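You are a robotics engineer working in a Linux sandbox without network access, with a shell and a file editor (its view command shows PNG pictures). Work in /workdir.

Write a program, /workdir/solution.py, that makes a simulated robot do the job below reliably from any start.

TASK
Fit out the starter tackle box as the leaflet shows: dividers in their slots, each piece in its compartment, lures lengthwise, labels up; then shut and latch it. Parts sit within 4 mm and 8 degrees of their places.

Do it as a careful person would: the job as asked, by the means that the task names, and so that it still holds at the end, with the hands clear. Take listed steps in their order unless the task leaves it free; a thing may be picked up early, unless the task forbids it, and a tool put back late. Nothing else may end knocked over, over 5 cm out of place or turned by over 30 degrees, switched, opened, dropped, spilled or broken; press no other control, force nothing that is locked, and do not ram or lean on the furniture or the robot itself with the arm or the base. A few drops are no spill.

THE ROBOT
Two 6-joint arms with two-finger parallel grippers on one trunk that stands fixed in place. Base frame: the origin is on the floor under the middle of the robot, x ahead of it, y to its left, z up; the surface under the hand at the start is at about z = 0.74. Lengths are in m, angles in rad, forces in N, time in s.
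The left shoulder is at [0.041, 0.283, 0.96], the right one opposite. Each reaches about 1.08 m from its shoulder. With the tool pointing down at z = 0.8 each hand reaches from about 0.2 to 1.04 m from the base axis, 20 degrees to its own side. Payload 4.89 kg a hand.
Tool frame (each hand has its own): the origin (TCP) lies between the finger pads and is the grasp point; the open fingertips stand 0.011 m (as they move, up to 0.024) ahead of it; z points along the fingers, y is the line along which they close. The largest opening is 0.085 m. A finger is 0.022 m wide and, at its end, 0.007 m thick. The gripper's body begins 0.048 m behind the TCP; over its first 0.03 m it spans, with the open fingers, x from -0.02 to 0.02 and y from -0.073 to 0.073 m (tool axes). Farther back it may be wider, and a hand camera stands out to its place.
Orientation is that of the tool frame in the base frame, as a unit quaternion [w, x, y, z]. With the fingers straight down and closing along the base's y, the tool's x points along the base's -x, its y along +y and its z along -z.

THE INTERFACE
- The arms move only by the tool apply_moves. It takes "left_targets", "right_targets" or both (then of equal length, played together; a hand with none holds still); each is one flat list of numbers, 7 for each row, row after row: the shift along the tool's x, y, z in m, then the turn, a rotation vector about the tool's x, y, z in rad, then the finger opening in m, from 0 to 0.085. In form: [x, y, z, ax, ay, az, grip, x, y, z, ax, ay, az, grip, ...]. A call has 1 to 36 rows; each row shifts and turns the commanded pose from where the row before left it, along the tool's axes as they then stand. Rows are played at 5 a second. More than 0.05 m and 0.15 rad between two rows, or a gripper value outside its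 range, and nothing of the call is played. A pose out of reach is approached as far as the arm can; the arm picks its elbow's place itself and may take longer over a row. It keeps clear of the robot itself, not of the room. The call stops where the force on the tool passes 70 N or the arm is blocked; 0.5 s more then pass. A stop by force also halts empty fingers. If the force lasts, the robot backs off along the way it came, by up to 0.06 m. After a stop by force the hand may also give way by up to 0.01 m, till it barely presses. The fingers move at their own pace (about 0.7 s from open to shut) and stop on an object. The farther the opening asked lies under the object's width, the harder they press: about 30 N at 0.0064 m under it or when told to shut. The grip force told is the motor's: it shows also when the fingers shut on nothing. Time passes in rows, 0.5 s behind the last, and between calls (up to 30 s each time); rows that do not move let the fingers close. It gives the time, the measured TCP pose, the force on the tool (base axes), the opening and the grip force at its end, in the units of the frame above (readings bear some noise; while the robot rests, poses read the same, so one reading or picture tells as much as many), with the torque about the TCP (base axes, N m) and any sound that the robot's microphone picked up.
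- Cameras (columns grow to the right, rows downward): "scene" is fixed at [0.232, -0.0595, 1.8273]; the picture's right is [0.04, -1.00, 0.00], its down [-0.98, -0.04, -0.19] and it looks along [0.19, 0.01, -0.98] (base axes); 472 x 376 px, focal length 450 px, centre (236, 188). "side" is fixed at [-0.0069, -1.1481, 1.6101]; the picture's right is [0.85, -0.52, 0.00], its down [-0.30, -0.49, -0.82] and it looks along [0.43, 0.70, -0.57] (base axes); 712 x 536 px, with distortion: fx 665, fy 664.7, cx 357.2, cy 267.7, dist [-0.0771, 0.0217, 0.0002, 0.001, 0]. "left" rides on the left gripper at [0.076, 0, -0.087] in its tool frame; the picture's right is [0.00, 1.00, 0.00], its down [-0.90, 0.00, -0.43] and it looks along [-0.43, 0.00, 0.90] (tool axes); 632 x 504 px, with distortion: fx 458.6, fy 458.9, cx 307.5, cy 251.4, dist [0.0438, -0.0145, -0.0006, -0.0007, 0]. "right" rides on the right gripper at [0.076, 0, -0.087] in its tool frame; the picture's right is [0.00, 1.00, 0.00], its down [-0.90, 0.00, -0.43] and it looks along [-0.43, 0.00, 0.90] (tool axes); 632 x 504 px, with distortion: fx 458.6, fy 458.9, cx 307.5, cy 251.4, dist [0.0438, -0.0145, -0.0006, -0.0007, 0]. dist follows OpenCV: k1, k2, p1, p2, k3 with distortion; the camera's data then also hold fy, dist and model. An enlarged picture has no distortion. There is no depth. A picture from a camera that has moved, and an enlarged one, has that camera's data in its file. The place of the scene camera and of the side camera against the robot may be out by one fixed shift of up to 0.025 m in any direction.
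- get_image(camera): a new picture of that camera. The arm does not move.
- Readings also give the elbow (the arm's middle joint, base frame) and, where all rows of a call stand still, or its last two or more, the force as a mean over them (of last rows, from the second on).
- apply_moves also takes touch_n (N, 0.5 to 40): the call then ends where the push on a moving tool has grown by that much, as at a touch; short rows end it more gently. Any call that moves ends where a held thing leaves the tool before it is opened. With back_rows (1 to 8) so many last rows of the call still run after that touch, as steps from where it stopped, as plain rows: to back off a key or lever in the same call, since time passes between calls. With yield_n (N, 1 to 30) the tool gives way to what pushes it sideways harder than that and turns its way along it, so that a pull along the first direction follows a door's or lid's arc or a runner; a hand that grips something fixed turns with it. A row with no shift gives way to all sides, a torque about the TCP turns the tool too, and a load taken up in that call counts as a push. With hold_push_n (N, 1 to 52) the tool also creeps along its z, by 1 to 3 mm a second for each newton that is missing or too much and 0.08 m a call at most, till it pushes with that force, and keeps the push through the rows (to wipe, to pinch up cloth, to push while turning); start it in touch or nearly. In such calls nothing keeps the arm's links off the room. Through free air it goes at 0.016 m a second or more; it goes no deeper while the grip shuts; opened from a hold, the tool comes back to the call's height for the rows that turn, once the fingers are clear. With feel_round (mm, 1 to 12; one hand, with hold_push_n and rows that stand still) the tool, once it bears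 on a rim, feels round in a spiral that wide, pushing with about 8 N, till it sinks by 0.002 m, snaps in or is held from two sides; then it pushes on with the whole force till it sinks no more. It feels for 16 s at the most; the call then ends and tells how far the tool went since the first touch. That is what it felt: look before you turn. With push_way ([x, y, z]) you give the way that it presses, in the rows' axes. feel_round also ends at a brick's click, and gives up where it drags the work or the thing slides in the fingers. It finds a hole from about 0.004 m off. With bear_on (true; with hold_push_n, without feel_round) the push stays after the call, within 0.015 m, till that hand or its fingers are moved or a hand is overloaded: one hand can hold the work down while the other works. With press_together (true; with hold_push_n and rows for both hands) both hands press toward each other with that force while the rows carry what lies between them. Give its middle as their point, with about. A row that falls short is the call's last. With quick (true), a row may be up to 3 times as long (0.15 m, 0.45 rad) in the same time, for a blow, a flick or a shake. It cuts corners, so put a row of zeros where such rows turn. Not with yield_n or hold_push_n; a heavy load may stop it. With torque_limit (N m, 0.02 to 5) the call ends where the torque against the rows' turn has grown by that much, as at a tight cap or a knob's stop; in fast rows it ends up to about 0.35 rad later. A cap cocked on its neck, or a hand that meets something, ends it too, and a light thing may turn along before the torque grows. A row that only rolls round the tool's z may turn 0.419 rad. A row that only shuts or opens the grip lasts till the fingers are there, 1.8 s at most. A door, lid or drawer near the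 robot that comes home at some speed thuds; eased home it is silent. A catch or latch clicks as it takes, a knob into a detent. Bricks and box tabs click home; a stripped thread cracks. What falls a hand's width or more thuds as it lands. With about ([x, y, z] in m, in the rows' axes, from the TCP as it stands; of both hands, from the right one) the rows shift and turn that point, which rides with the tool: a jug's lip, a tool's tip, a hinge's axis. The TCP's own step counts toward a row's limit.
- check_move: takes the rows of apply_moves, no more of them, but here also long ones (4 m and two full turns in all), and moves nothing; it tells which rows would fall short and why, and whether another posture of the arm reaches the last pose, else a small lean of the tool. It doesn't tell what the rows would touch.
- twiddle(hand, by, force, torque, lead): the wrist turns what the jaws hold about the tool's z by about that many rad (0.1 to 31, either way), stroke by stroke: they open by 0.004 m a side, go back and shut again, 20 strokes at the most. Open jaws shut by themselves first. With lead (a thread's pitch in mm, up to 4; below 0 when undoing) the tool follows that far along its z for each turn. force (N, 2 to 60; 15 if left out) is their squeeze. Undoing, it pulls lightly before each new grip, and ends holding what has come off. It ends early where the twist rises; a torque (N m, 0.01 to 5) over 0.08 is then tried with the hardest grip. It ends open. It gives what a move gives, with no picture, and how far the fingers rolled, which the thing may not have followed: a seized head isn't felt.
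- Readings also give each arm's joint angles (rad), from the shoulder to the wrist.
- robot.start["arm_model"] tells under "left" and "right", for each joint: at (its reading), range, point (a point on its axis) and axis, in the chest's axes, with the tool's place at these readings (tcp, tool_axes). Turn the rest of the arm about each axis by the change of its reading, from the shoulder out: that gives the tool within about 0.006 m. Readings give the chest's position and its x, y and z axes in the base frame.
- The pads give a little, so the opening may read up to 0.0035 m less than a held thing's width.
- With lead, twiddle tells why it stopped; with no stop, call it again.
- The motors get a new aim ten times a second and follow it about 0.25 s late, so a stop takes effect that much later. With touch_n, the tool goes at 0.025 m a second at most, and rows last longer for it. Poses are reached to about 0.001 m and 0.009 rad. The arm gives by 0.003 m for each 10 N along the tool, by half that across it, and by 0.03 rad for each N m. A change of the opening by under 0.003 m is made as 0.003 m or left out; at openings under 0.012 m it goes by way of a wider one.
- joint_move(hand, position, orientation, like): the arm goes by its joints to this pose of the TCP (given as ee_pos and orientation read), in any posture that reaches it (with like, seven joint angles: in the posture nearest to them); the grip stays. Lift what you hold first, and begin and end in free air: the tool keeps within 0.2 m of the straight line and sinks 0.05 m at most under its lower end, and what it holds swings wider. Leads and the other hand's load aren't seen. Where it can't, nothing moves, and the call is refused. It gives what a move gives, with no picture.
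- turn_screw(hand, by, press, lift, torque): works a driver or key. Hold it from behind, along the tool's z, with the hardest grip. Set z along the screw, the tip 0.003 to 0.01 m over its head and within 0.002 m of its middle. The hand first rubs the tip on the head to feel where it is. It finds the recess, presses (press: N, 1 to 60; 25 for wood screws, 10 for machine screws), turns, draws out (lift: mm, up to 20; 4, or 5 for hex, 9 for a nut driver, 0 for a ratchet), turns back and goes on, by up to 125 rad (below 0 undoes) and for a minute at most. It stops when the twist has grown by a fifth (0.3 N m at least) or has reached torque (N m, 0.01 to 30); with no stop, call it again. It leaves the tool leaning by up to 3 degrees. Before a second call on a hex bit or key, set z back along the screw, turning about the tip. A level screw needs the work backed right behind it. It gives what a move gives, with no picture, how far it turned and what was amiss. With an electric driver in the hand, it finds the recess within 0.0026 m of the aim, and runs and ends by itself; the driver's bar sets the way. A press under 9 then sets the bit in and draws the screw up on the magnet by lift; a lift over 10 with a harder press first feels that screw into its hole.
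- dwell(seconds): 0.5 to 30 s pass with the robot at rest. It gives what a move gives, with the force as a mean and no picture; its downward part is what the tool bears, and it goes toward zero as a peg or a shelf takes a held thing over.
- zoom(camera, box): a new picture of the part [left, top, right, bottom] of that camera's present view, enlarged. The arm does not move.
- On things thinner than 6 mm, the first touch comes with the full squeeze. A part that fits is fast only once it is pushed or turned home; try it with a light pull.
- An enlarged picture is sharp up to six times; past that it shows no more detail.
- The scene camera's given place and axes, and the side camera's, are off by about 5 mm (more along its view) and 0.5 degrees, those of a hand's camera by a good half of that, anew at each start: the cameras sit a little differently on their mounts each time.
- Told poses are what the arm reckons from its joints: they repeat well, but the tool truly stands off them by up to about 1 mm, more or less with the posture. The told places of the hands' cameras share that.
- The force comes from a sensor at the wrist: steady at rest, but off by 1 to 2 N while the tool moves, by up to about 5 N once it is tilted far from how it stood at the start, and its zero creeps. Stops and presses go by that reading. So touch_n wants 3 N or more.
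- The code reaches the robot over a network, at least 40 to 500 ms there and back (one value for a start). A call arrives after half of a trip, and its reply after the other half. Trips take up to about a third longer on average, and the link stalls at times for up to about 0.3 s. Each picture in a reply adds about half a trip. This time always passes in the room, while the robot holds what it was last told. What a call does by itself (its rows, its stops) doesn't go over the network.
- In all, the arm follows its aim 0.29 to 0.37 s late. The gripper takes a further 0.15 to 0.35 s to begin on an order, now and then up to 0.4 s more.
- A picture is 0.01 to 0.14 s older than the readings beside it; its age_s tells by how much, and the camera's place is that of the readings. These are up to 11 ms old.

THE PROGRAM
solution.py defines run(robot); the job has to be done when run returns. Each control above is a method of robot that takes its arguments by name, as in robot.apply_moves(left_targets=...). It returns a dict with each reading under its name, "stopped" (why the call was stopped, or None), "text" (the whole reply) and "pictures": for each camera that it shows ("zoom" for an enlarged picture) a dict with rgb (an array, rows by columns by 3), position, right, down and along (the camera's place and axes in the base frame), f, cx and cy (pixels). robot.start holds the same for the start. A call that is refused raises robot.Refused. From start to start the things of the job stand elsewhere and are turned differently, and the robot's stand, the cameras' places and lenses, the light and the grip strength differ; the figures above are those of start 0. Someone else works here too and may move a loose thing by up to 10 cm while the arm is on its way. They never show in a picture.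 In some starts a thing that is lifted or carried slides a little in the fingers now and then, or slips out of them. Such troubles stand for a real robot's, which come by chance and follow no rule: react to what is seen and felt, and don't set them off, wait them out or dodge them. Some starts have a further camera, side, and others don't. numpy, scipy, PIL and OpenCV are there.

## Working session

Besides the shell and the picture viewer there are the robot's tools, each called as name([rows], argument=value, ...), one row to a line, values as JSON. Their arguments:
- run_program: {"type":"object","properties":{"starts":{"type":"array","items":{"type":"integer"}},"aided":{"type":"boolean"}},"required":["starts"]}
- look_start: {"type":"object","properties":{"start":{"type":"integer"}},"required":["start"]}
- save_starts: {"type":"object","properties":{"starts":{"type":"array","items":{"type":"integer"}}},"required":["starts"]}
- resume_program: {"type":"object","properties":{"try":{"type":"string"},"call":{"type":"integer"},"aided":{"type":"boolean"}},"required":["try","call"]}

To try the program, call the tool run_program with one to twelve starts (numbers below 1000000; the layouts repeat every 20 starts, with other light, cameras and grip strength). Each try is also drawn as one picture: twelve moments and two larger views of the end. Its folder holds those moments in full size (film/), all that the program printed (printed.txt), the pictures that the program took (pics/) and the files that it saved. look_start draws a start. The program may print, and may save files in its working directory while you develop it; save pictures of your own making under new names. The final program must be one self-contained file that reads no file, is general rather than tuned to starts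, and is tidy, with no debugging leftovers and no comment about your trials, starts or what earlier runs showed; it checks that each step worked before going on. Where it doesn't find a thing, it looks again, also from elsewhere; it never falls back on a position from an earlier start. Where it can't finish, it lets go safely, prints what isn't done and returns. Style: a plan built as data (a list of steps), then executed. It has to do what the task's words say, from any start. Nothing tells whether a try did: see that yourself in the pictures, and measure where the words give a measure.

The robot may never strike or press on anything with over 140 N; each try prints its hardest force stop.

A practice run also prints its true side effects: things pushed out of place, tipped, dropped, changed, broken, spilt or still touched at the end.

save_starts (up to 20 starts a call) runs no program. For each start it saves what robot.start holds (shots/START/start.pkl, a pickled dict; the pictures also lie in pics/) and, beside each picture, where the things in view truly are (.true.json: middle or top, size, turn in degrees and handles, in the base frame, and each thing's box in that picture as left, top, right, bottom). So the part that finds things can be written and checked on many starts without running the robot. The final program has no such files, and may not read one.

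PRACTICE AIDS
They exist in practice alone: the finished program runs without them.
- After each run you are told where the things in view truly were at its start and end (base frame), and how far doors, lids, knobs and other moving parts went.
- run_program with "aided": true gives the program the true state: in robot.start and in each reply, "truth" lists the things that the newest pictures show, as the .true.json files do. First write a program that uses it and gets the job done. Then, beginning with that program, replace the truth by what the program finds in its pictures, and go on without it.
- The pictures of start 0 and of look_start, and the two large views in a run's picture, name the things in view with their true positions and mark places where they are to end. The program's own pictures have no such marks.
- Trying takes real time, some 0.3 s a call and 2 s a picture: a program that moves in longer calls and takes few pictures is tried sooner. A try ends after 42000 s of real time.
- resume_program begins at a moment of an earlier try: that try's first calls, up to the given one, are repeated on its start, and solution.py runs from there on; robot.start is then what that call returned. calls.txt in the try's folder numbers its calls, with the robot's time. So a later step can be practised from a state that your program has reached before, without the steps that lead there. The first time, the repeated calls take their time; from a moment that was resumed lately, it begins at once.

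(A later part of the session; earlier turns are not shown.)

```bash
cd /workdir && ls && wc -l src/*.py dev/*.py && cat src/00_head.py
```

```text
dev
events.txt
pics
runs
shots
solution.py
src
start0
tools.py
v
   184 src/00_head.py
   130 src/10_kin.py
   132 src/20_picture.py
   117 src/22_box.py
    98 src/24_survey.py
   101 src/26_close.py
   146 src/30_motion.py
    92 src/35_poses.py
   377 src/40_job.py
    28 src/50_plan.py
    85 dev/a1.py
    24 dev/c1.py
    10 dev/c2.py
    35 dev/common.py
    20 dev/e1.py
    12 dev/ev.py
    11 dev/head.py
    36 dev/l1.py
     5 dev/l2.py
    32 dev/l3.py
    28 dev/m1.py
     6 dev/mk_close.py
    23 dev/p1.py
    33 dev/p2.py
    50 dev/p3.py
    29 dev/p4.py
    22 dev/t1.py
    22 dev/t_box.py
    16 dev/t_cal.py
    23 dev/t_close.py
    28 dev/t_col.py
    22 dev/t_dim.py
    25 dev/t_fork.py
    15 dev/t_kin.py
    19 dev/t_plan.py
    20 dev/t_survey.py
     9 dev/v1.py
    14 dev/x.py
    42 dev/xlib.py
  2121 total
"""Fit out the starter tackle box as its leaflet shows, then shut and latch it.

The job is the list PLAN at the end of the file. Everything is found with the
hand cameras, which are calibrated on the box before the work begins.

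A tool pose is six numbers: x, y, z, lean about the base's x and y, and yaw.
Box axes: u to the right, v from the latch to the hinge, z up from the table.
"""
from collections import namedtuple
from itertools import product

import cv2
import numpy as np
from scipy import ndimage
from scipy.optimize import least_squares
from scipy.spatial.transform import Rotation

HANDS = ("left", "right")
TABLE = 0.74
TABLE_DEPTH = 0.69

# The box.
BOX_HALF = np.array([0.1125, 0.093])
RIM, FLOOR, WALL = 0.040, 0.004, 0.003
CHANNELS = {"front": -0.061, "middle": 0.0, "back": 0.061}
SLOTS = {1: -0.05475, 2: -0.01825, 3: 0.01825, 4: 0.05475}
HINGE = np.array([0.093, 0.042])
LID_LENGTH, TAB_LENGTH, TAB_U = 0.186, 0.199, 0.070
LID_OPEN = np.radians(136)
LATCH_HINGE = np.array([-0.096, 0.014])
LATCH_LENGTH, LATCH_WIDTH = 0.033, 0.058

# The leaflet on its stand, and the coloured marks on it (colour, depth behind
# the foot edge, offset to the left of its middle, height).
LEAFLET_WIDTH, LEAFLET_HEIGHT, LEAFLET_LEAN = 0.42, 0.305, np.radians(30)
LEAFLET_MARKS = (("blue", 0.113, 0.157, 0.201), ("pink", 0.077, 0.158, 0.137),
                 ("purple", 0.040, 0.139, 0.075), ("red", 0.077, 0.080, 0.138),
                 ("green", 0.077, -0.015, 0.137), ("yellow", 0.040, -0.041, 0.075))

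# The rack of dividers.
RACK_HALF, RACK_PITCH, RACK_TOP, RACK_FLOOR = np.array([0.102, 0.035]), 0.034, 0.012, 0.005

# The parts. A lure's width includes its hooks, and `hold` is how far toward its head the
# fingers take it so that they miss the ribs of unused slots. A tin's label bears a `ring`.
Part = namedtuple("Part", "kind colours length width height hold ring", defaults=[0.0, 0.0])
PARTS = {
    "leader spool": Part("tin", ("blue",), 0.044, 0.044, 0.018, ring=0.0154),
    "bead jar": Part("tin", ("pink",), 0.042, 0.042, 0.029, ring=0.0144),
    "hook tin": Part("tin", ("yellow",), 0.042, 0.042, 0.020, ring=0.0162),
    "green crankbait": Part("lure", ("green",), 0.073, 0.0275, 0.016, hold=0.0055),
    "purple crankbait": Part("lure", ("purple",), 0.073, 0.0275, 0.016, hold=-0.0055),
    "split shot tin": Part("tin", ("dark",), 0.042, 0.042, 0.020, ring=0.0162),
    "popper": Part("lure", ("white",), 0.092, 0.0256, 0.019),
    "bobber": Part("ball", ("red", "white"), 0.030, 0.030, 0.030),
    "sinker": Part("ball", ("dark",), 0.025, 0.025, 0.025),
}
DIVIDER = Part("divider", ("orange",), 0.057, 0.002, 0.035)
DIVIDERS = [f"divider {number}" for number in range(1, 7)]
PARTS.update(dict.fromkeys(DIVIDERS, DIVIDER))

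# A lure's body, by the lure's length: places along it and half widths there, in mm.
LURE_BODIES = {0.073: ((-36.5, -33, -23, -10, 3, 18, 25.5, 28.5), (1.2, 2.7, 5, 8, 10.5, 9.5, 5.5, 2.5)),
               0.092: ((-46, -41, -20, 8, 27, 44, 46), (1.3, 2.9, 6.3, 9.7, 9.3, 8, 7))}
LURE_AXIS = 0.0035

# Ranges of hue (degrees), saturation and lightness, with the table's colour as the standard.
COLOURS = {
    "wood": ((45, 80), (0.22, 0.52), (-0.9, 0.6)),
    "rack": ((30, 67), (0.47, 9), (-9, -0.15)),
    "orange": ((32, 68), (0.75, 9), (-9, 9)),
    "olive": ((82, 135), (0.15, 0.70), (-9, -0.45)),
    "yellow": ((74, 91), (0.70, 9), (-9, 9)),
    "green": ((91, 145), (0.70, 9), (-1.2, 9)),
    "blue": ((205, 265), (0.18, 9), (-9, 9)),
    "purple": ((280, 322), (0.22, 9), (-9, 9)),
    "pink": ((323, 348), (0.25, 9), (-9, 9)),
    "red": ((352, 385), (0.60, 9), (-9, 9)),
    "dark": ((-999, 999), (-1, 0.19), (-9, -0.20)),
    "white": ((-999, 999), (-1, 0.19), (-0.15, 9)),
}
# Typical tints: log red over green, and log green over blue.
TINTS = {"orange": (0.6, 1.0), "yellow": (0.2, 1.4), "green": (-0.3, 1.1), "blue": (-0.3, -0.6),
         "purple": (0.4, -0.5), "pink": (0.8, -0.4), "red": (1.4, 0.3), "dark": (0.03, 0.0), "white": (0.0, 0.0)}
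NEUTRAL = np.array([-0.15, -0.30])


class Trouble(Exception):
    """A step did not work out as planned."""


# ---------------------------------------------------------------- geometry

def wrap(angle):
    return (angle + np.pi) % (2 * np.pi) - np.pi


def unit(angle):
    return np.stack([np.cos(angle), np.sin(angle)], -1)


def turn(vector):
    return Rotation.from_rotvec(np.array(vector, float)).as_matrix()


def spin(yaw):
    return turn([0, 0, yaw])


class Frame:
    """A place and a heading on the table, or on something `level` above it. Pitch and
    roll are for things that have fallen over."""

    def __init__(self, x, y, yaw, level=0.0, pitch=0.0, roll=0.0):
        self.xy, self.yaw, self.level = np.array([x, y], float), float(yaw), level
        self.origin = np.array([x, y, TABLE + level])
        self.axes = Rotation.from_euler("ZYX", [yaw, pitch, roll]).as_matrix()

    def world(self, points):
        return self.origin + np.asarray(points, float) @ self.axes.T

    def local(self, points):
        return (np.asarray(points, float) - self.origin) @ self.axes

    def shifted(self, du, dv, dyaw=0.0, up=0.0):
        return Frame(*self.world([du, dv, 0])[:2], self.yaw + dyaw, self.level + up)


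def frame_of(origin, axes):
    yaw, pitch, roll = Rotation.from_matrix(axes).as_euler("ZYX")
    return Frame(*origin[:2], yaw, origin[2] - TABLE, pitch, roll)


def centre_of(part, frame):
    return frame.world([0, 0, part.height / 2])


def frame_about(part, centre, axes):
    return frame_of(centre - axes[:, 2] * part.height / 2, axes)


def pose(point, yaw, lean=(0.0, 0.0)):
    """Tool pose; the wrist leans toward the level vector `lean`, by its length in rad."""
    return np.array([*point, -lean[1], lean[0], yaw], float)


def tool_axes(poses):
    poses = np.asarray(poses, float)
    zero = np.zeros(poses.shape[:-1])
    lean = turn(np.stack([poses[..., 3], poses[..., 4], zero], -1))
    return lean @ turn(np.stack([zero, zero, poses[..., 5]], -1)) * [-1, 1, -1]


def pose_of(point, axes):
    up = -axes[:, 2]
    tilt = np.arctan2(np.hypot(up[0], up[1]), up[2])
    lean = tilt * unit(np.arctan2(up[1], up[0]))
    level = turn([lean[1], -lean[0], 0]) @ axes
    return pose(point, np.arctan2(-level[1, 0], -level[0, 0]), lean)


def moved(tool, shift):
    return tool + np.r_[shift, 0, 0, 0]


def backed(tool, distance):
    """The pose drawn back along its fingers."""
    return moved(tool, -distance * tool_axes(tool)[:, 2])


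def finger_tip(opening):
    """How far the fingertips stand ahead of the TCP."""
    return 0.0237 - 0.0127 * (opening / 0.085) ** 2.8


def between(waypoints, step=0.048, swing=0.145):
    """Poses along straight lines through the waypoints, the first one left out."""
    poses = []
    for a, b in zip(waypoints, waypoints[1:]):
        size = max(np.linalg.norm((b - a)[:3]) / step, np.linalg.norm((b - a)[3:]) / swing)
        count = int(np.ceil(size - 1e-6))
        poses += [a + (b - a) * k / count for k in range(1, count + 1)]
    return np.array(poses or [waypoints[-1]])
```

```bash
cd /workdir && cat src/10_kin.py src/20_picture.py
```

```text
# ---------------------------------------------------------------- reach and clearance

Block = namedtuple("Block", "name centre axes half")

BASE = np.array([0.06, -0.42, 0.96])
UPPER_ARM, FOREARM, WRIST_SIDE, WRIST_AHEAD, TOOL_LENGTH = 0.425, 0.392, 0.134, 0.100, 0.242
CAMERA_AT = np.array([0.076, 0.0, -0.087])
CAMERA_PITCH = np.arctan2(0.43, 0.90)
ROLL_LIMIT = 2.95


def mirror(hand):
    return np.array([1.0, 1.0 if hand == "right" else -1.0, 1.0])


def arm_shape(hand, poses):
    """For tool poses: the room left to the arm's limits (rad), the wrist's roll,
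    and balls (x, y, z, radius) that cover the links."""
    flip = mirror(hand)
    axes = tool_axes(poses) * flip[:, None]
    x, z = axes[..., 0], axes[..., 2]
    wrist = poses[:, :3] * flip - TOOL_LENGTH * z - BASE
    span = np.maximum(np.hypot(wrist[:, 0], wrist[:, 1]), WRIST_SIDE)
    pan = np.arctan2(wrist[:, 1], wrist[:, 0]) - np.arcsin(WRIST_SIDE / span)
    out = np.c_[unit(pan), np.zeros(len(pan))]
    side = np.cross([0, 0, 1], out)
    ahead = np.cross(z, side)
    square = np.linalg.norm(ahead, axis=1)
    ahead /= square[:, None] + 1e-9
    knuckle = wrist - WRIST_AHEAD * ahead
    far, high = (knuckle * out).sum(1), knuckle[:, 2]
    bend = np.arccos(np.clip((far ** 2 + high ** 2 - UPPER_ARM ** 2 - FOREARM ** 2)
                             / (2 * UPPER_ARM * FOREARM), -1, 1))
    lift = np.arctan2(far, high) - np.arctan2(FOREARM * np.sin(bend),
                                              UPPER_ARM + FOREARM * np.cos(bend))
    elbow = UPPER_ARM * (np.sin(lift)[:, None] * out + np.cos(lift)[:, None] * [0, 0, 1])
    roll = np.arctan2((np.cross(-ahead, x) * z).sum(1), (-ahead * x).sum(1))
    room = np.min([bend - 0.30, 2.75 - bend, ROLL_LIMIT - abs(roll), square - 0.35,
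                   (span - 0.22) * 5], axis=0)
    links = [(0.138 * side, elbow + 0.138 * side, 0.070, 7),
             (elbow, knuckle - 0.127 * side, 0.058, 9),
             (knuckle - 0.127 * side, knuckle + 0.010 * side, 0.053, 4),
             (knuckle - 0.010 * ahead, wrist, 0.053, 4)]
    balls = [np.c_[(BASE + a + (b - a) * t) * flip, np.full(len(a), radius)]
             for a, b, radius, count in links for t in np.linspace(0, 1, count)]
    return room, roll, np.stack(balls, 1)


def hand_shape(opening):
    """Balls (x, y, z, radius) in the tool frame that cover the gripper and its camera."""
    half, tip = opening / 2, finger_tip(opening)
    balls = [(0, 0, -0.085, 0.038), (0.079, 0, -0.097, 0.030), (0.052, 0, -0.115, 0.022),
             (-0.044, 0, -0.096, 0.030)]
    balls += [(0, 0, z, 0.043) for z in (-0.125, -0.160, -0.195)]
    balls += [(0, 0, z, 0.052) for z in (-0.230, -0.265)]
    for s in (-1, 1):
        knuckle = np.array([0, s * (half + 0.019), tip - 0.052, 0.013])
        crank = np.array([0, s * 0.056, -0.064 - 0.28 * opening, 0.016])
        balls += [knuckle + (crank - knuckle) * t for t in (0, 0.35, 0.7, 1)]
        balls += [(x, s * (half + 0.004), tip - z, 0.0045)
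                  for x in (-0.007, 0.007) for z in (0.0045, 0.013, 0.021, 0.031)]
        balls += [(0, s * (half + 0.007), tip - z, 0.007) for z in (0.011, 0.021, 0.031)]
    return np.array(balls)


def placed(balls, poses):
    centres = poses[:, None, :3] + np.einsum("nij,kj->nki", tool_axes(poses), balls[:, :3])
    return np.dstack([centres, np.broadcast_to(balls[:, 3], centres.shape[:2])])


def gap_to_block(balls, block):
    over = abs((balls[..., :3] - block.centre) @ block.axes) - block.half
    distance = np.linalg.norm(np.maximum(over, 0), axis=-1) + np.minimum(over.max(-1), 0)
    return (distance - balls[..., 3]).min(-1)


def gap_between(balls, others):
    distance = np.linalg.norm(balls[..., None, :3] - others[..., None, :, :3], axis=-1)
    return (distance - balls[..., None, 3] - others[..., None, :, 3]).min((-1, -2))


def unwound(hand, tool):
    """The same pose with its yaw counted so that the wrist need not pass its stop."""
    flip = mirror(hand)[1]
    roll = arm_shape(hand, tool[None])[1][0]
    heading = flip * (np.arctan2(flip * tool[1] - BASE[1], tool[0] - BASE[0]) - 0.25 - roll)
    return np.r_[tool[:5], heading + wrap(tool[5] - heading)]


def looking_at(point, distance, yaw, pitch=0.0):
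    """The pose that aims the hand's camera at a point, `pitch` off the vertical."""
    tool = pose([0, 0, 0], yaw, (CAMERA_PITCH - pitch) * unit(yaw))
    axes = tool_axes(tool)
    along = axes @ [-np.sin(CAMERA_PITCH), 0, np.cos(CAMERA_PITCH)]
    return moved(tool, np.asarray(point) - distance * along - axes @ CAMERA_AT)


def upright_block(name, frame, low, high):
    low, high = np.array(low), np.array(high)
    return Block(name, frame.world((low + high) / 2), frame.axes, (high - low) / 2)


def lid_point(angle, u, along, above=0.0):
    """Box coordinates of a point `along` from the hinge and `above` the lid's middle plane."""
    c, s = np.cos(angle), np.sin(angle)
    return np.array([u, HINGE[0] - along * c + above * s, HINGE[1] + along * s + above * c])


def box_blocks(box, lid_angle):
    return [upright_block("box", box, [*-BOX_HALF - 0.002, 0], [*BOX_HALF + 0.002, RIM]),
            upright_block("latch", box, [-0.030, -0.129, 0], [0.030, -0.09, 0.032]),
            Block("lid", box.world(lid_point(lid_angle, 0, TAB_LENGTH / 2)),
                  box.axes @ turn([-lid_angle, 0, 0]), np.array([0.113, TAB_LENGTH / 2, 0.004]))]


def leaflet_blocks(leaflet):
    """The sloping sheet, and the stand behind it in steps."""
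    half, slope = LEAFLET_WIDTH / 2, turn([0, LEAFLET_LEAN, 0])
    sheet = Block("leaflet", leaflet.world(slope @ [0.004, 0, LEAFLET_HEIGHT / 2]), leaflet.axes @ slope,
                  np.array([0.006, half, LEAFLET_HEIGHT / 2]))
    return [sheet] + [upright_block("leaflet", leaflet, [z * np.tan(LEAFLET_LEAN), -half, 0], [0.17, half, z])
                      for z in (0.04, 0.10, 0.18, 0.26)]


def room_blocks(near_edge):
    room, far_edge = Frame(0, 0, 0), near_edge + TABLE_DEPTH
    return [upright_block("table", room, [near_edge, -2, -0.5], [2, 2, 0]),
            upright_block("shelf", room, [far_edge, -2, -0.5], [3, 2, 2])]


# ---------------------------------------------------------------- pictures

class Picture:
    """A hand camera's picture. `fix` corrects the camera's told place: a shift and a
    turn in its own axes. The hand itself, and what it holds, is masked out."""

    def __init__(self, data, tool, opening, fix=np.zeros(6), load=np.zeros((0, 4)), table=None):
        self.data, self.tool = data, tool
        self.told = np.array(data["position"]), np.c_[data["right"], data["down"], data["along"]]
        self.lens = np.array(data.get("dist", np.zeros(5)), float)
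        self.focal = np.array([data["f"], data.get("fy", data["f"])])
        self.middle = np.array([data["cx"], data["cy"]])
        self.logs = np.log(cv2.GaussianBlur(data["rgb"].astype(np.float32), (0, 0), 0.7) + 6)
        self.correct(np.zeros(6))
        self.free = np.ones(self.logs.shape[:2], np.float32)
        self.hide(np.r_[finger_outline(opening), load])
        self.correct(fix)
        self.table = table_colour(self.logs[::4, ::4][self.free[::4, ::4] > 0], table)

    def correct(self, fix):
        self.position = self.told[0] + self.told[1] @ fix[:3]
        self.axes = self.told[1] @ turn(fix[3:])

    def hide(self, balls):
        for ball in placed(balls, self.tool[None])[0]:
            depth = (ball[:3] - self.position) @ self.axes[:, 2]
            if depth > 0.03:
                u, v = self.project(ball[:3])
                radius = 1.15 * self.focal[0] * ball[3] / depth
                cv2.circle(self.free, (int(u), int(v)), int(radius) + 2, 0, -1)

    def cover(self, block):
        """Masks out what a block hides."""
        lattice = np.array(list(product(np.linspace(-1, 1, 9), repeat=3)))
        points = block.centre + (lattice * block.half) @ block.axes.T
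        points = points[(points - self.position) @ self.axes[:, 2] > 0.02]
        if len(points):
            hull = cv2.convexHull(np.round(self.project(points)).astype(np.int32))
            cv2.fillConvexPoly(self.free, hull, 0)

    def project(self, points):
        seen = (np.asarray(points) - self.position) @ self.axes
        x, y = np.moveaxis(seen[..., :2] / np.maximum(seen[..., 2:], 1e-3), -1, 0)
        k1, k2, p1, p2, k3 = self.lens
        r = np.minimum(x * x + y * y, 1.5)
        gain = 1 + r * (k1 + r * (k2 + r * k3))
        bent = np.stack([x * gain + 2 * p1 * x * y + p2 * (r + 2 * x * x),
                         y * gain + 2 * p2 * x * y + p1 * (r + 2 * y * y)], -1)
        return self.middle + self.focal * bent

    def rays(self, pixels):
        matrix = np.array([[self.focal[0], 0, self.middle[0]], [0, self.focal[1], self.middle[1]],
                           [0, 0, 1]])
        flat = cv2.undistortPoints(np.array(pixels, float).reshape(-1, 1, 2), matrix, self.lens)
        return np.c_[flat[:, 0], np.ones(len(flat))] @ self.axes.T

    def slide(self, points, z):
        """Where the lines of sight through the points cross the level z."""
        sight = np.asarray(points) - self.position
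        return self.position + sight * ((z - self.position[2]) / sight[..., 2])[..., None]

    def sample(self, points):
        """Log colours at the points, and whether each one is in view."""
        pixels = self.project(points).astype(np.float32)
        shape = pixels.shape[:-1]
        pixels = np.resize(pixels, (-(-pixels.size // 1024), 512, 2))
        colours = cv2.remap(self.logs, pixels, None, cv2.INTER_LINEAR, borderMode=cv2.BORDER_REPLICATE)
        free = cv2.remap(self.free, pixels, None, cv2.INTER_LINEAR)
        count = int(np.prod(shape))
        return (colours.reshape(-1, 3)[:count].reshape(*shape, 3),
                free.ravel()[:count].reshape(shape) > 0.99)

    def tints(self, points):
        """Tint and lightness at the points, and whether each one is in view."""
        colours, free = self.sample(points)
        colours = colours - self.table
        return -np.diff(colours, axis=-1) - NEUTRAL, colours.mean(-1), free

    def tones(self, points):
        """Hue, saturation and lightness at the points, and whether each one is in view."""
        tint, light, free = self.tints(points)
        a, b = np.moveaxis(tint, -1, 0)
        return (np.degrees(np.arctan2(b, a)), np.hypot(a, b), light), free


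def table_colour(logs, usual=None):
    """The log colour of the wood among the pixels; `usual` where little of it shows."""
    warm, yellow = (-np.diff(logs, axis=1)).T
    light = logs.mean(1)
    wood = ((warm + yellow > 0.4) & (warm > 0.1) & (warm < 0.5) & (yellow < 0.8)
            & (light > np.percentile(light, 95) - 0.7))
    if wood.mean() < 0.08:
        return np.median(logs, 0) if usual is None else usual
    return np.median(logs[wood], 0)


def likeness(tones, *colours):
    """From 0 to 1, how well the tones fit one of the named colours."""
    best = 0.0
    for ranges in (COLOURS[colour] for colour in colours):
        middle = np.mean(ranges[0])
        values = ((tones[0] - middle + 180) % 360 - 180 + middle, *tones[1:])
        fit = 1.0
        for value, (low, high), soft in zip(values, ranges, (8, 0.08, 0.2)):
            fit = fit * np.clip(0.5 + np.minimum(value - low, high - value) / soft, 0, 1)
        best = np.maximum(best, fit)
    return best.astype(np.float32)


def finger_outline(opening):
    """Balls that hide the fingers from the hand's own camera."""
    half, tip = opening / 2, finger_tip(opening)
    balls = [(x, s * (half + 0.004), tip - z, 0.0065) for s in (-1, 1)
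             for x in (-0.008, 0, 0.008) for z in np.arange(0.003, 0.04, 0.005)]
    balls += [(0.004, s * (half + y), tip - z, 0.011) for s in (-1, 1)
              for y, z in ((0.007, 0.028), (0.010, 0.040), (0.022, 0.044), (0.028, 0.054))]
    return np.array(balls)


def grid(half_u, half_v, step, z):
    """Points of a level raster; the first index runs along u, the second along v."""
    u, v = (np.arange(-round(half / step), round(half / step) + 1) * step
            for half in (half_u, half_v))
    return np.stack(np.broadcast_arrays(u[:, None], v[None], z), -1)


def peak_offset(values, index):
    """Where between the samples a peak lies."""
    a, b, c = values[index - 1:index + 2]
    return 0.5 * (a - c) / min(a - 2 * b + c, -1e-9)
```

```bash
cd /workdir && cat src/22_box.py src/24_survey.py src/26_close.py
```

```text
# ---------------------------------------------------------------- seeing the box

def rim_edges():
    """Short pieces of the rim's edges: u, v, the normal away from the wall, and whether
    the edge is part of the box's outline."""
    half_u, half_v = BOX_HALF
    edges = []
    for u in (-0.101, -0.091, -0.081, -0.070, -0.0415, -0.0315, -0.005):
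        for x, s in product((u, -u), (-1, 1)):
            edges += [(x, v + s * WALL / 2, 0, s, False) for v in (-0.0305, 0.0305)]
            edges.append((x, s * (half_v - WALL), 0, -s, False))
            if s < 0 or abs(x) < 0.04:
                edges.append((x, s * half_v, 0, s, True))
    for v, shift, s in product(CHANNELS.values(), (-0.020, -0.010, 0, 0.010, 0.020), (-1, 1)):
        edges += [(s * (half_u - WALL), v + shift, -s, 0, False), (s * half_u, v + shift, s, 0, True)]
    edges = np.array(edges, float)
    level = np.zeros(len(edges))
    return np.c_[edges[:, :2], level + RIM], np.c_[edges[:, 2:4], level], edges[:, 4] > 0


RIM_POINTS, RIM_NORMALS, RIM_OUTER = rim_edges()


def trace_rim(picture, box, search=0.012, scales=(1.0,)):
    """Finds the rim's edges near where `box` puts them: (edge numbers, pixels, weights)."""
    step = 0.0002
    offsets = np.arange(-search - 0.012, search + 0.012, step)
    tangents = np.cross(RIM_NORMALS, [0, 0, 1])
    points = (RIM_POINTS[:, None, None] + offsets[:, None, None] * RIM_NORMALS[:, None, None]
              + np.linspace(-0.004, 0.004, 11)[:, None] * tangents[:, None, None])
    colours, free = picture.sample(box.world(points))
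    slopes = ndimage.gaussian_filter1d(colours.mean(2), 1.5, axis=1, order=1) * 5
    outline = 1.5 * (slopes[..., 0] - slopes[..., 1]) + 0.5 * slopes[..., 1]
    response = np.where(RIM_OUTER[:, None], outline, -slopes[..., 1])
    facing = ((box.local(picture.position) - RIM_POINTS) * RIM_NORMALS).sum(1) > -0.003
    visible = ndimage.minimum_filter1d(free.all(2), 9, axis=1) & ~(RIM_OUTER & facing)[:, None]
    response = np.where(visible, response, 0)
    soft = ndimage.gaussian_filter1d(np.clip(response, -0.1, 0.25), 1.5, axis=1)

    lever = (np.cross([0, 0, 1], RIM_POINTS) * RIM_NORMALS).sum(1)
    radial = (RIM_POINTS * RIM_NORMALS).sum(1)
    shifts = np.arange(-search, search, step)
    number = np.arange(len(lever))
    best = (-np.inf, None)
    for yaw, scale in product(np.arange(-0.07, 0.071, 0.005), scales):
        expected = yaw * lever + (scale - 1) * radial
        total = 0
        for axis in (0, 1):
            tried = expected + shifts[:, None] * RIM_NORMALS[:, axis]
            index = np.clip(np.round((tried - offsets[0]) / step).astype(int), 0, len(offsets) - 1)
            scores = soft[number, index] @ abs(RIM_NORMALS[:, axis])
            expected = expected + shifts[scores.argmax()] * RIM_NORMALS[:, axis]
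            total += scores.max()
        if total > best[0]:
            best = total, expected

    found, places, weights = [], [], []
    for k, centre in enumerate(np.round((best[1] - offsets[0]) / step).astype(int)):
        if 6 <= centre < len(offsets) - 6 and visible[k, centre - 6:centre + 7].all():
            index = centre - 5 + response[k, centre - 5:centre + 6].argmax()
            if abs(index - centre) < 5 and response[k, index] > 0.06:
                offset = offsets[index] + step * peak_offset(response[k], index)
                found.append(k)
                places.append(RIM_POINTS[k] + offset * RIM_NORMALS[k])
                weights.append(min(1.0, response[k, index] / 0.25))
    pixels = picture.project(box.world(np.reshape(places, (-1, 3))))
    return np.array(found, int), pixels, np.array(weights)


def rim_errors(picture, trace, box):
    found, pixels, _ = trace
    seen = box.local(picture.slide(picture.position + picture.rays(pixels), TABLE + RIM))
    return ((seen - RIM_POINTS[found]) * RIM_NORMALS[found]).sum(1)


def fit_box(picture, box, search=0.012):
    """The box's pose from a picture that shows enough of its rim, else None."""
    for reach in (search, 0.003):
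        trace = trace_rim(picture, box, reach)
        if len(trace[0]) < 20:
            return None
        fit = least_squares(lambda p: rim_errors(picture, trace, box.shifted(*p)) * trace[2] / 3e-4,
                            np.zeros(3), loss="cauchy", x_scale=[1e-3, 1e-3, 1e-2])
        box = box.shifted(*fit.x)
    good = trace[0][abs(rim_errors(picture, trace, box)) < 0.0006]
    across, along = (abs(RIM_NORMALS[good, :2]) > 0).sum(0)
    return box if across >= 5 and along >= 16 and len(good) > 0.6 * len(trace[0]) else None


def calibrate(pictures, box):
    """One camera's correction and the box's pose, from views of the box all round.
    Also gives the share of the edges that agree with them."""
    fix = np.zeros(6)
    spread = np.r_[0.004, 0.004, 0.006, [0.007] * 3]
    for search, scales in ((0.016, np.arange(0.94, 1.061, 0.005)), (0.006, (0.99, 0.995, 1, 1.005, 1.01)),
                           (0.003, (1.0,))):
        traces = [trace_rim(picture, box, search, scales) for picture in pictures]
        views = [(p, trace) for p, trace in zip(pictures, traces) if len(trace[0]) >= 20]
        if len(views) < 3:
            return fix, box, 0.0

        def errors(values):
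            for picture in pictures:
                picture.correct(values[:6])
            return np.concatenate([rim_errors(picture, trace, box.shifted(*values[6:]))
                                   for picture, trace in views])

        weights = np.concatenate([trace[2] for _, trace in views]) / 4e-4
        values = np.r_[fix, 0, 0, 0]
        for loss in ("soft_l1", "cauchy"):
            values = least_squares(lambda p: np.r_[errors(p) * weights, p[:6] / spread], values,
                                   loss=loss, x_scale=np.r_[spread, 0.004, 0.004, 0.02]).x
        agreeing = np.mean(abs(errors(values)) < 0.0007)
        fix, box = values[:6], box.shifted(*values[6:])
    return fix, box, agreeing


# ---------------------------------------------------------------- finding things from afar

class Chart:
    """Several pictures laid together as a plan of the table."""

    def __init__(self, pictures, centre=(0.65, -0.05), half=(0.50, 0.75), step=0.003):
        self.pictures, self.step = pictures, step
        self.points = Frame(*centre, 0).world(grid(*half, step, 0))
        self.wanted = np.ones(self.points.shape[:2], bool)
        self.levels = {}

    def layer(self, colours, height):
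        """How much of the colours shows at a height, and how well each place is seen."""
        if height not in self.levels:
            self.levels[height] = [p.tones(self.points + [0, 0, height]) for p in self.pictures]
        views = self.levels[height]
        count = sum(free.astype(np.float32) for _, free in views)
        total = sum(likeness(tones, *np.atleast_1d(colours)) * free for tones, free in views)
        return total / np.maximum(count, 1), np.minimum(count, 1)

    def match(self, model, yaws=(0.0,)):
        """The best place for a model, and its score. The model is a list of
        (colour, height, points, weight); unseen points count for nothing."""
        layers = [self.layer(colour, height) for colour, height, _, _ in model]
        best = (None, -np.inf)
        for yaw in yaws:
            score = 0
            for (share, _), (_, _, points, weight) in zip(layers, model):
                cells = np.round(points @ spin(yaw)[:2, :2].T / self.step).astype(int)
                reach = abs(cells).max()
                kernel = np.zeros((2 * reach + 1,) * 2, np.float32)
                np.add.at(kernel, tuple((cells + reach).T), weight / len(cells))
                score = score + cv2.filter2D(share, -1, kernel, borderType=cv2.BORDER_CONSTANT)
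            score = np.where(self.wanted, score, -1)
            index = np.unravel_index(score.argmax(), score.shape)
            if score[index] > best[1]:
                best = Frame(*self.points[index][:2], yaw), float(score[index])
        return best

    def rule_out(self, frame, half):
        self.wanted &= (abs(frame.local(self.points)[..., :2]) > half).any(-1)


def patch(half_u, half_v, centre=(0.0, 0.0)):
    return grid(half_u, half_v, 0.001, 0)[..., :2].reshape(-1, 2) + centre


def oval_band(half_u, half_v, inner, outer):
    """Points between two ovals, `inner` and `outer` wider than the given one."""
    points = patch(half_u + outer, half_v + outer)
    inside = [np.hypot(*(points / (np.array([half_u, half_v]) + max(more, 1e-4 - half_v))).T) <= 1
              for more in (inner, outer)]
    return points[inside[1] & ~inside[0]]


def frame_band(half, inner, outer):
    points = patch(*(half + outer))
    return points[(abs(points) > half + inner).any(1)]


def find_table(chart):
    """The table's near edge; the chart is kept to the table from here on."""
    wood, seen = chart.layer("wood", 0.0)
    x, y = chart.points[:, 0, 0], chart.points[0, :, 1]
    middle = abs(y) < 0.45
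    near = x[np.argmax(wood[:, middle].sum(1) > 0.4 * np.maximum(seen[:, middle].sum(1), 20))]
    front = (x > near) & (x < near + 0.3)
    across = y[wood[front].mean(0) > 0.3]
    centre, half = np.array([[near + TABLE_DEPTH / 2, (across.max() + across.min()) / 2],
                             [TABLE_DEPTH / 2, np.ptp(across) / 2]])
    return Frame(*centre, 0), half


def find_leaflet(chart):
    model = [(colour, z, patch(0.008, 0.014, (x, y)), 1 / len(LEAFLET_MARKS))
             for colour, x, y, z in LEAFLET_MARKS]
    return chart.match(model, np.arange(-0.8, 0.8, 0.02))


def find_box(chart, yaws=np.arange(-np.pi, np.pi, 0.05)):
    model = [("olive", RIM, patch(*BOX_HALF), 0.7), ("olive", RIM, frame_band(BOX_HALF, 0.004, 0.03), -0.7),
             ("orange", 0.02, patch(0.025, 0.012, (0, -0.113)), 0.3)]
    return chart.match(model, yaws)


def find_rack(chart):
    model = [("rack", 0.015, patch(*RACK_HALF), 1.0), ("rack", 0.015, frame_band(RACK_HALF, 0.005, 0.02), -1.0),
             ("wood", 0.015, patch(*RACK_HALF), -1.0)]
    return chart.match(model, np.arange(-np.pi, 0, 0.04))


def find_part(chart, part):
    half = np.array([part.length, part.width]) * ((0.42, 0.36) if part.kind == "lure" else 0.5)
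    model = [(part.colours, 0.015, oval_band(*half, -1, -0.001), 1.0),
             (part.colours, 0.015, oval_band(*half, 0.006, 0.016), -1.5)]
    return chart.match(model, np.arange(0, np.pi, 0.15) if part.kind == "lure" else (0.0,))


# ---------------------------------------------------------------- fitting a part closely

def circle(radius, count=24):
    return radius * unit(np.arange(count) * 2 * np.pi / count)


def surface(part):
    """Points on a part's outside (a lure's without its hooks and lip), in its own frame."""
    half = np.array([part.length, part.width, part.height]) / 2
    if part.kind == "divider":
        points = np.array(list(product((-1, 1), repeat=3))) * half
    elif part.kind == "tin":
        points = np.array([[x, y, z] for x, y in circle(half[0]) for z in (-half[2], half[2])])
    elif part.kind == "ball":
        points = half * [[x, y, np.sin(up)] for up in np.linspace(-1.5, 1.5, 21) for x, y in circle(np.cos(up))]
    else:
        places, radii = np.array(LURE_BODIES[part.length]) / 1000
        points = np.array([[x, y + LURE_AXIS, z * half[2] / radii.max()]
                           for x, radius in zip(places, radii) for y, z in circle(radius, 16)])
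    return points + [0, 0, half[2]]


def silhouette(picture, points, count=56):
    """Evenly spread points of a convex body's outline, and the outward directions there."""
    pixels = picture.project(points).astype(np.float32)
    corners = cv2.convexHull(pixels, returnPoints=False).ravel()
    corners = np.r_[corners, corners[0]]
    run = np.r_[0, np.cumsum(np.linalg.norm(np.diff(pixels[corners], axis=0), axis=1))]
    spots = (np.arange(count) + 0.5) * run[-1] / count
    outline = np.stack([np.interp(spots, run, points[corners, axis]) for axis in range(3)], -1)
    sides = np.diff(points[corners], axis=0)[np.clip(np.searchsorted(run, spots) - 1, 0, len(run) - 2)]
    outward = np.cross(sides, outline - picture.position)
    return outline, outward / (np.linalg.norm(outward, axis=1, keepdims=True) + 1e-12)


def displaced(points, centre, changes):
    """The points under each of several shifts and turns about the centre."""
    spun = np.einsum("nij,...j->n...i", turn(changes[:, 3:]), points - centre)
    return centre + spun + changes[:, :3].reshape(-1, *[1] * (points.ndim - 1), 3)


def seen_mean(values, free):
    return (values * free).sum(-1) / np.maximum(free.sum(-1), 0.6 * free.shape[-1])


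def rate_outline(picture, part, frame, changes, reach):
    """For each change of the pose, from -1 to 1: does the part's colour end at its outline?"""
    outline, outward = silhouette(picture, frame.world(surface(part)))
    depth = min(reach, 0.4 * part.width)
    probes = outline + np.array([-depth, reach])[:, None, None] * outward
    tint, _, free = picture.tints(displaced(probes, centre_of(part, frame), changes))
    off = np.min([np.linalg.norm(tint - TINTS[colour], axis=-1) for colour in part.colours], axis=0)
    step = (off[:, 1] - off[:, 0]) / (off[:, 1] + off[:, 0] + 0.15)
    return seen_mean(np.clip(step / 0.4, -1, 1), free.all(1))


def rate_label(picture, part, frame, changes, _):
    """For each change of the pose, from -1 to 1: does the label's ring show?"""
    probes = frame.world([np.c_[circle(part.ring + more, 40), np.full(40, part.height)]
                          for more in (0, -0.0011, 0.0011)])
    _, light, free = picture.tints(displaced(probes, centre_of(part, frame), changes))
    light = -light if "yellow" in part.colours else light
    return seen_mean(np.clip((light[:, 0] - light[:, 1:].max(1)) / 0.25, -0.3, 1), free.all(1))


def fit_part(pictures, part, frame, spread, rate=rate_outline):
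    """The pose near `frame` that fits the pictures best, and its rating. `spread` bounds
    the search: shifts along and turns about the base's axes."""
    chance, spread = np.random.default_rng(0), np.array(spread, float)
    for count in (2500, 600, 400, 300, 200, 200):
        changes = chance.uniform(-1, 1, (count, 6)) * spread
        changes[0] = 0
        reach = np.clip(0.4 * spread[0], 0.0008, 0.003)
        ratings = np.mean([rate(picture, part, frame, changes, reach) for picture in pictures], axis=0)
        best = changes[np.argsort(-ratings)[:1 if count > 200 else 4]].mean(0)
        frame = frame_about(part, centre_of(part, frame) + best[:3], turn(best[3:]) @ frame.axes)
        spread /= 2.2
    return frame, ratings.max()


def reversed_lure(frame):
    """The pose of a lure whose body lies on the same line with its head the other way."""
    return frame.shifted(0, 2 * LURE_AXIS, np.pi)


def colour_share(picture, part, frame):
    """How much of what shows of the part has its colour."""
    centre = centre_of(part, frame)
    outline, _ = silhouette(picture, frame.world(surface(part)))
    tones, free = picture.tones(np.concatenate([centre + (outline - centre) * k for k in (0.5, 0.7)]))
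    return seen_mean(likeness(tones, *part.colours), free)


def fit_upright(pictures, part, frame, reach):
    """Fits a part that stands or lies the right way up: its pose and the rating."""
    spread = [reach, reach, 0, 0, 0, {"lure": 25 * reach, "divider": 12 * reach}.get(part.kind, 0)]
    starts = [frame, reversed_lure(frame)] if part.kind == "lure" else [frame]
    rate = rate_label if part.kind == "tin" else rate_outline
    return max((fit_part(pictures, part, start, spread, rate) for start in starts), key=lambda fit: fit[1])
```

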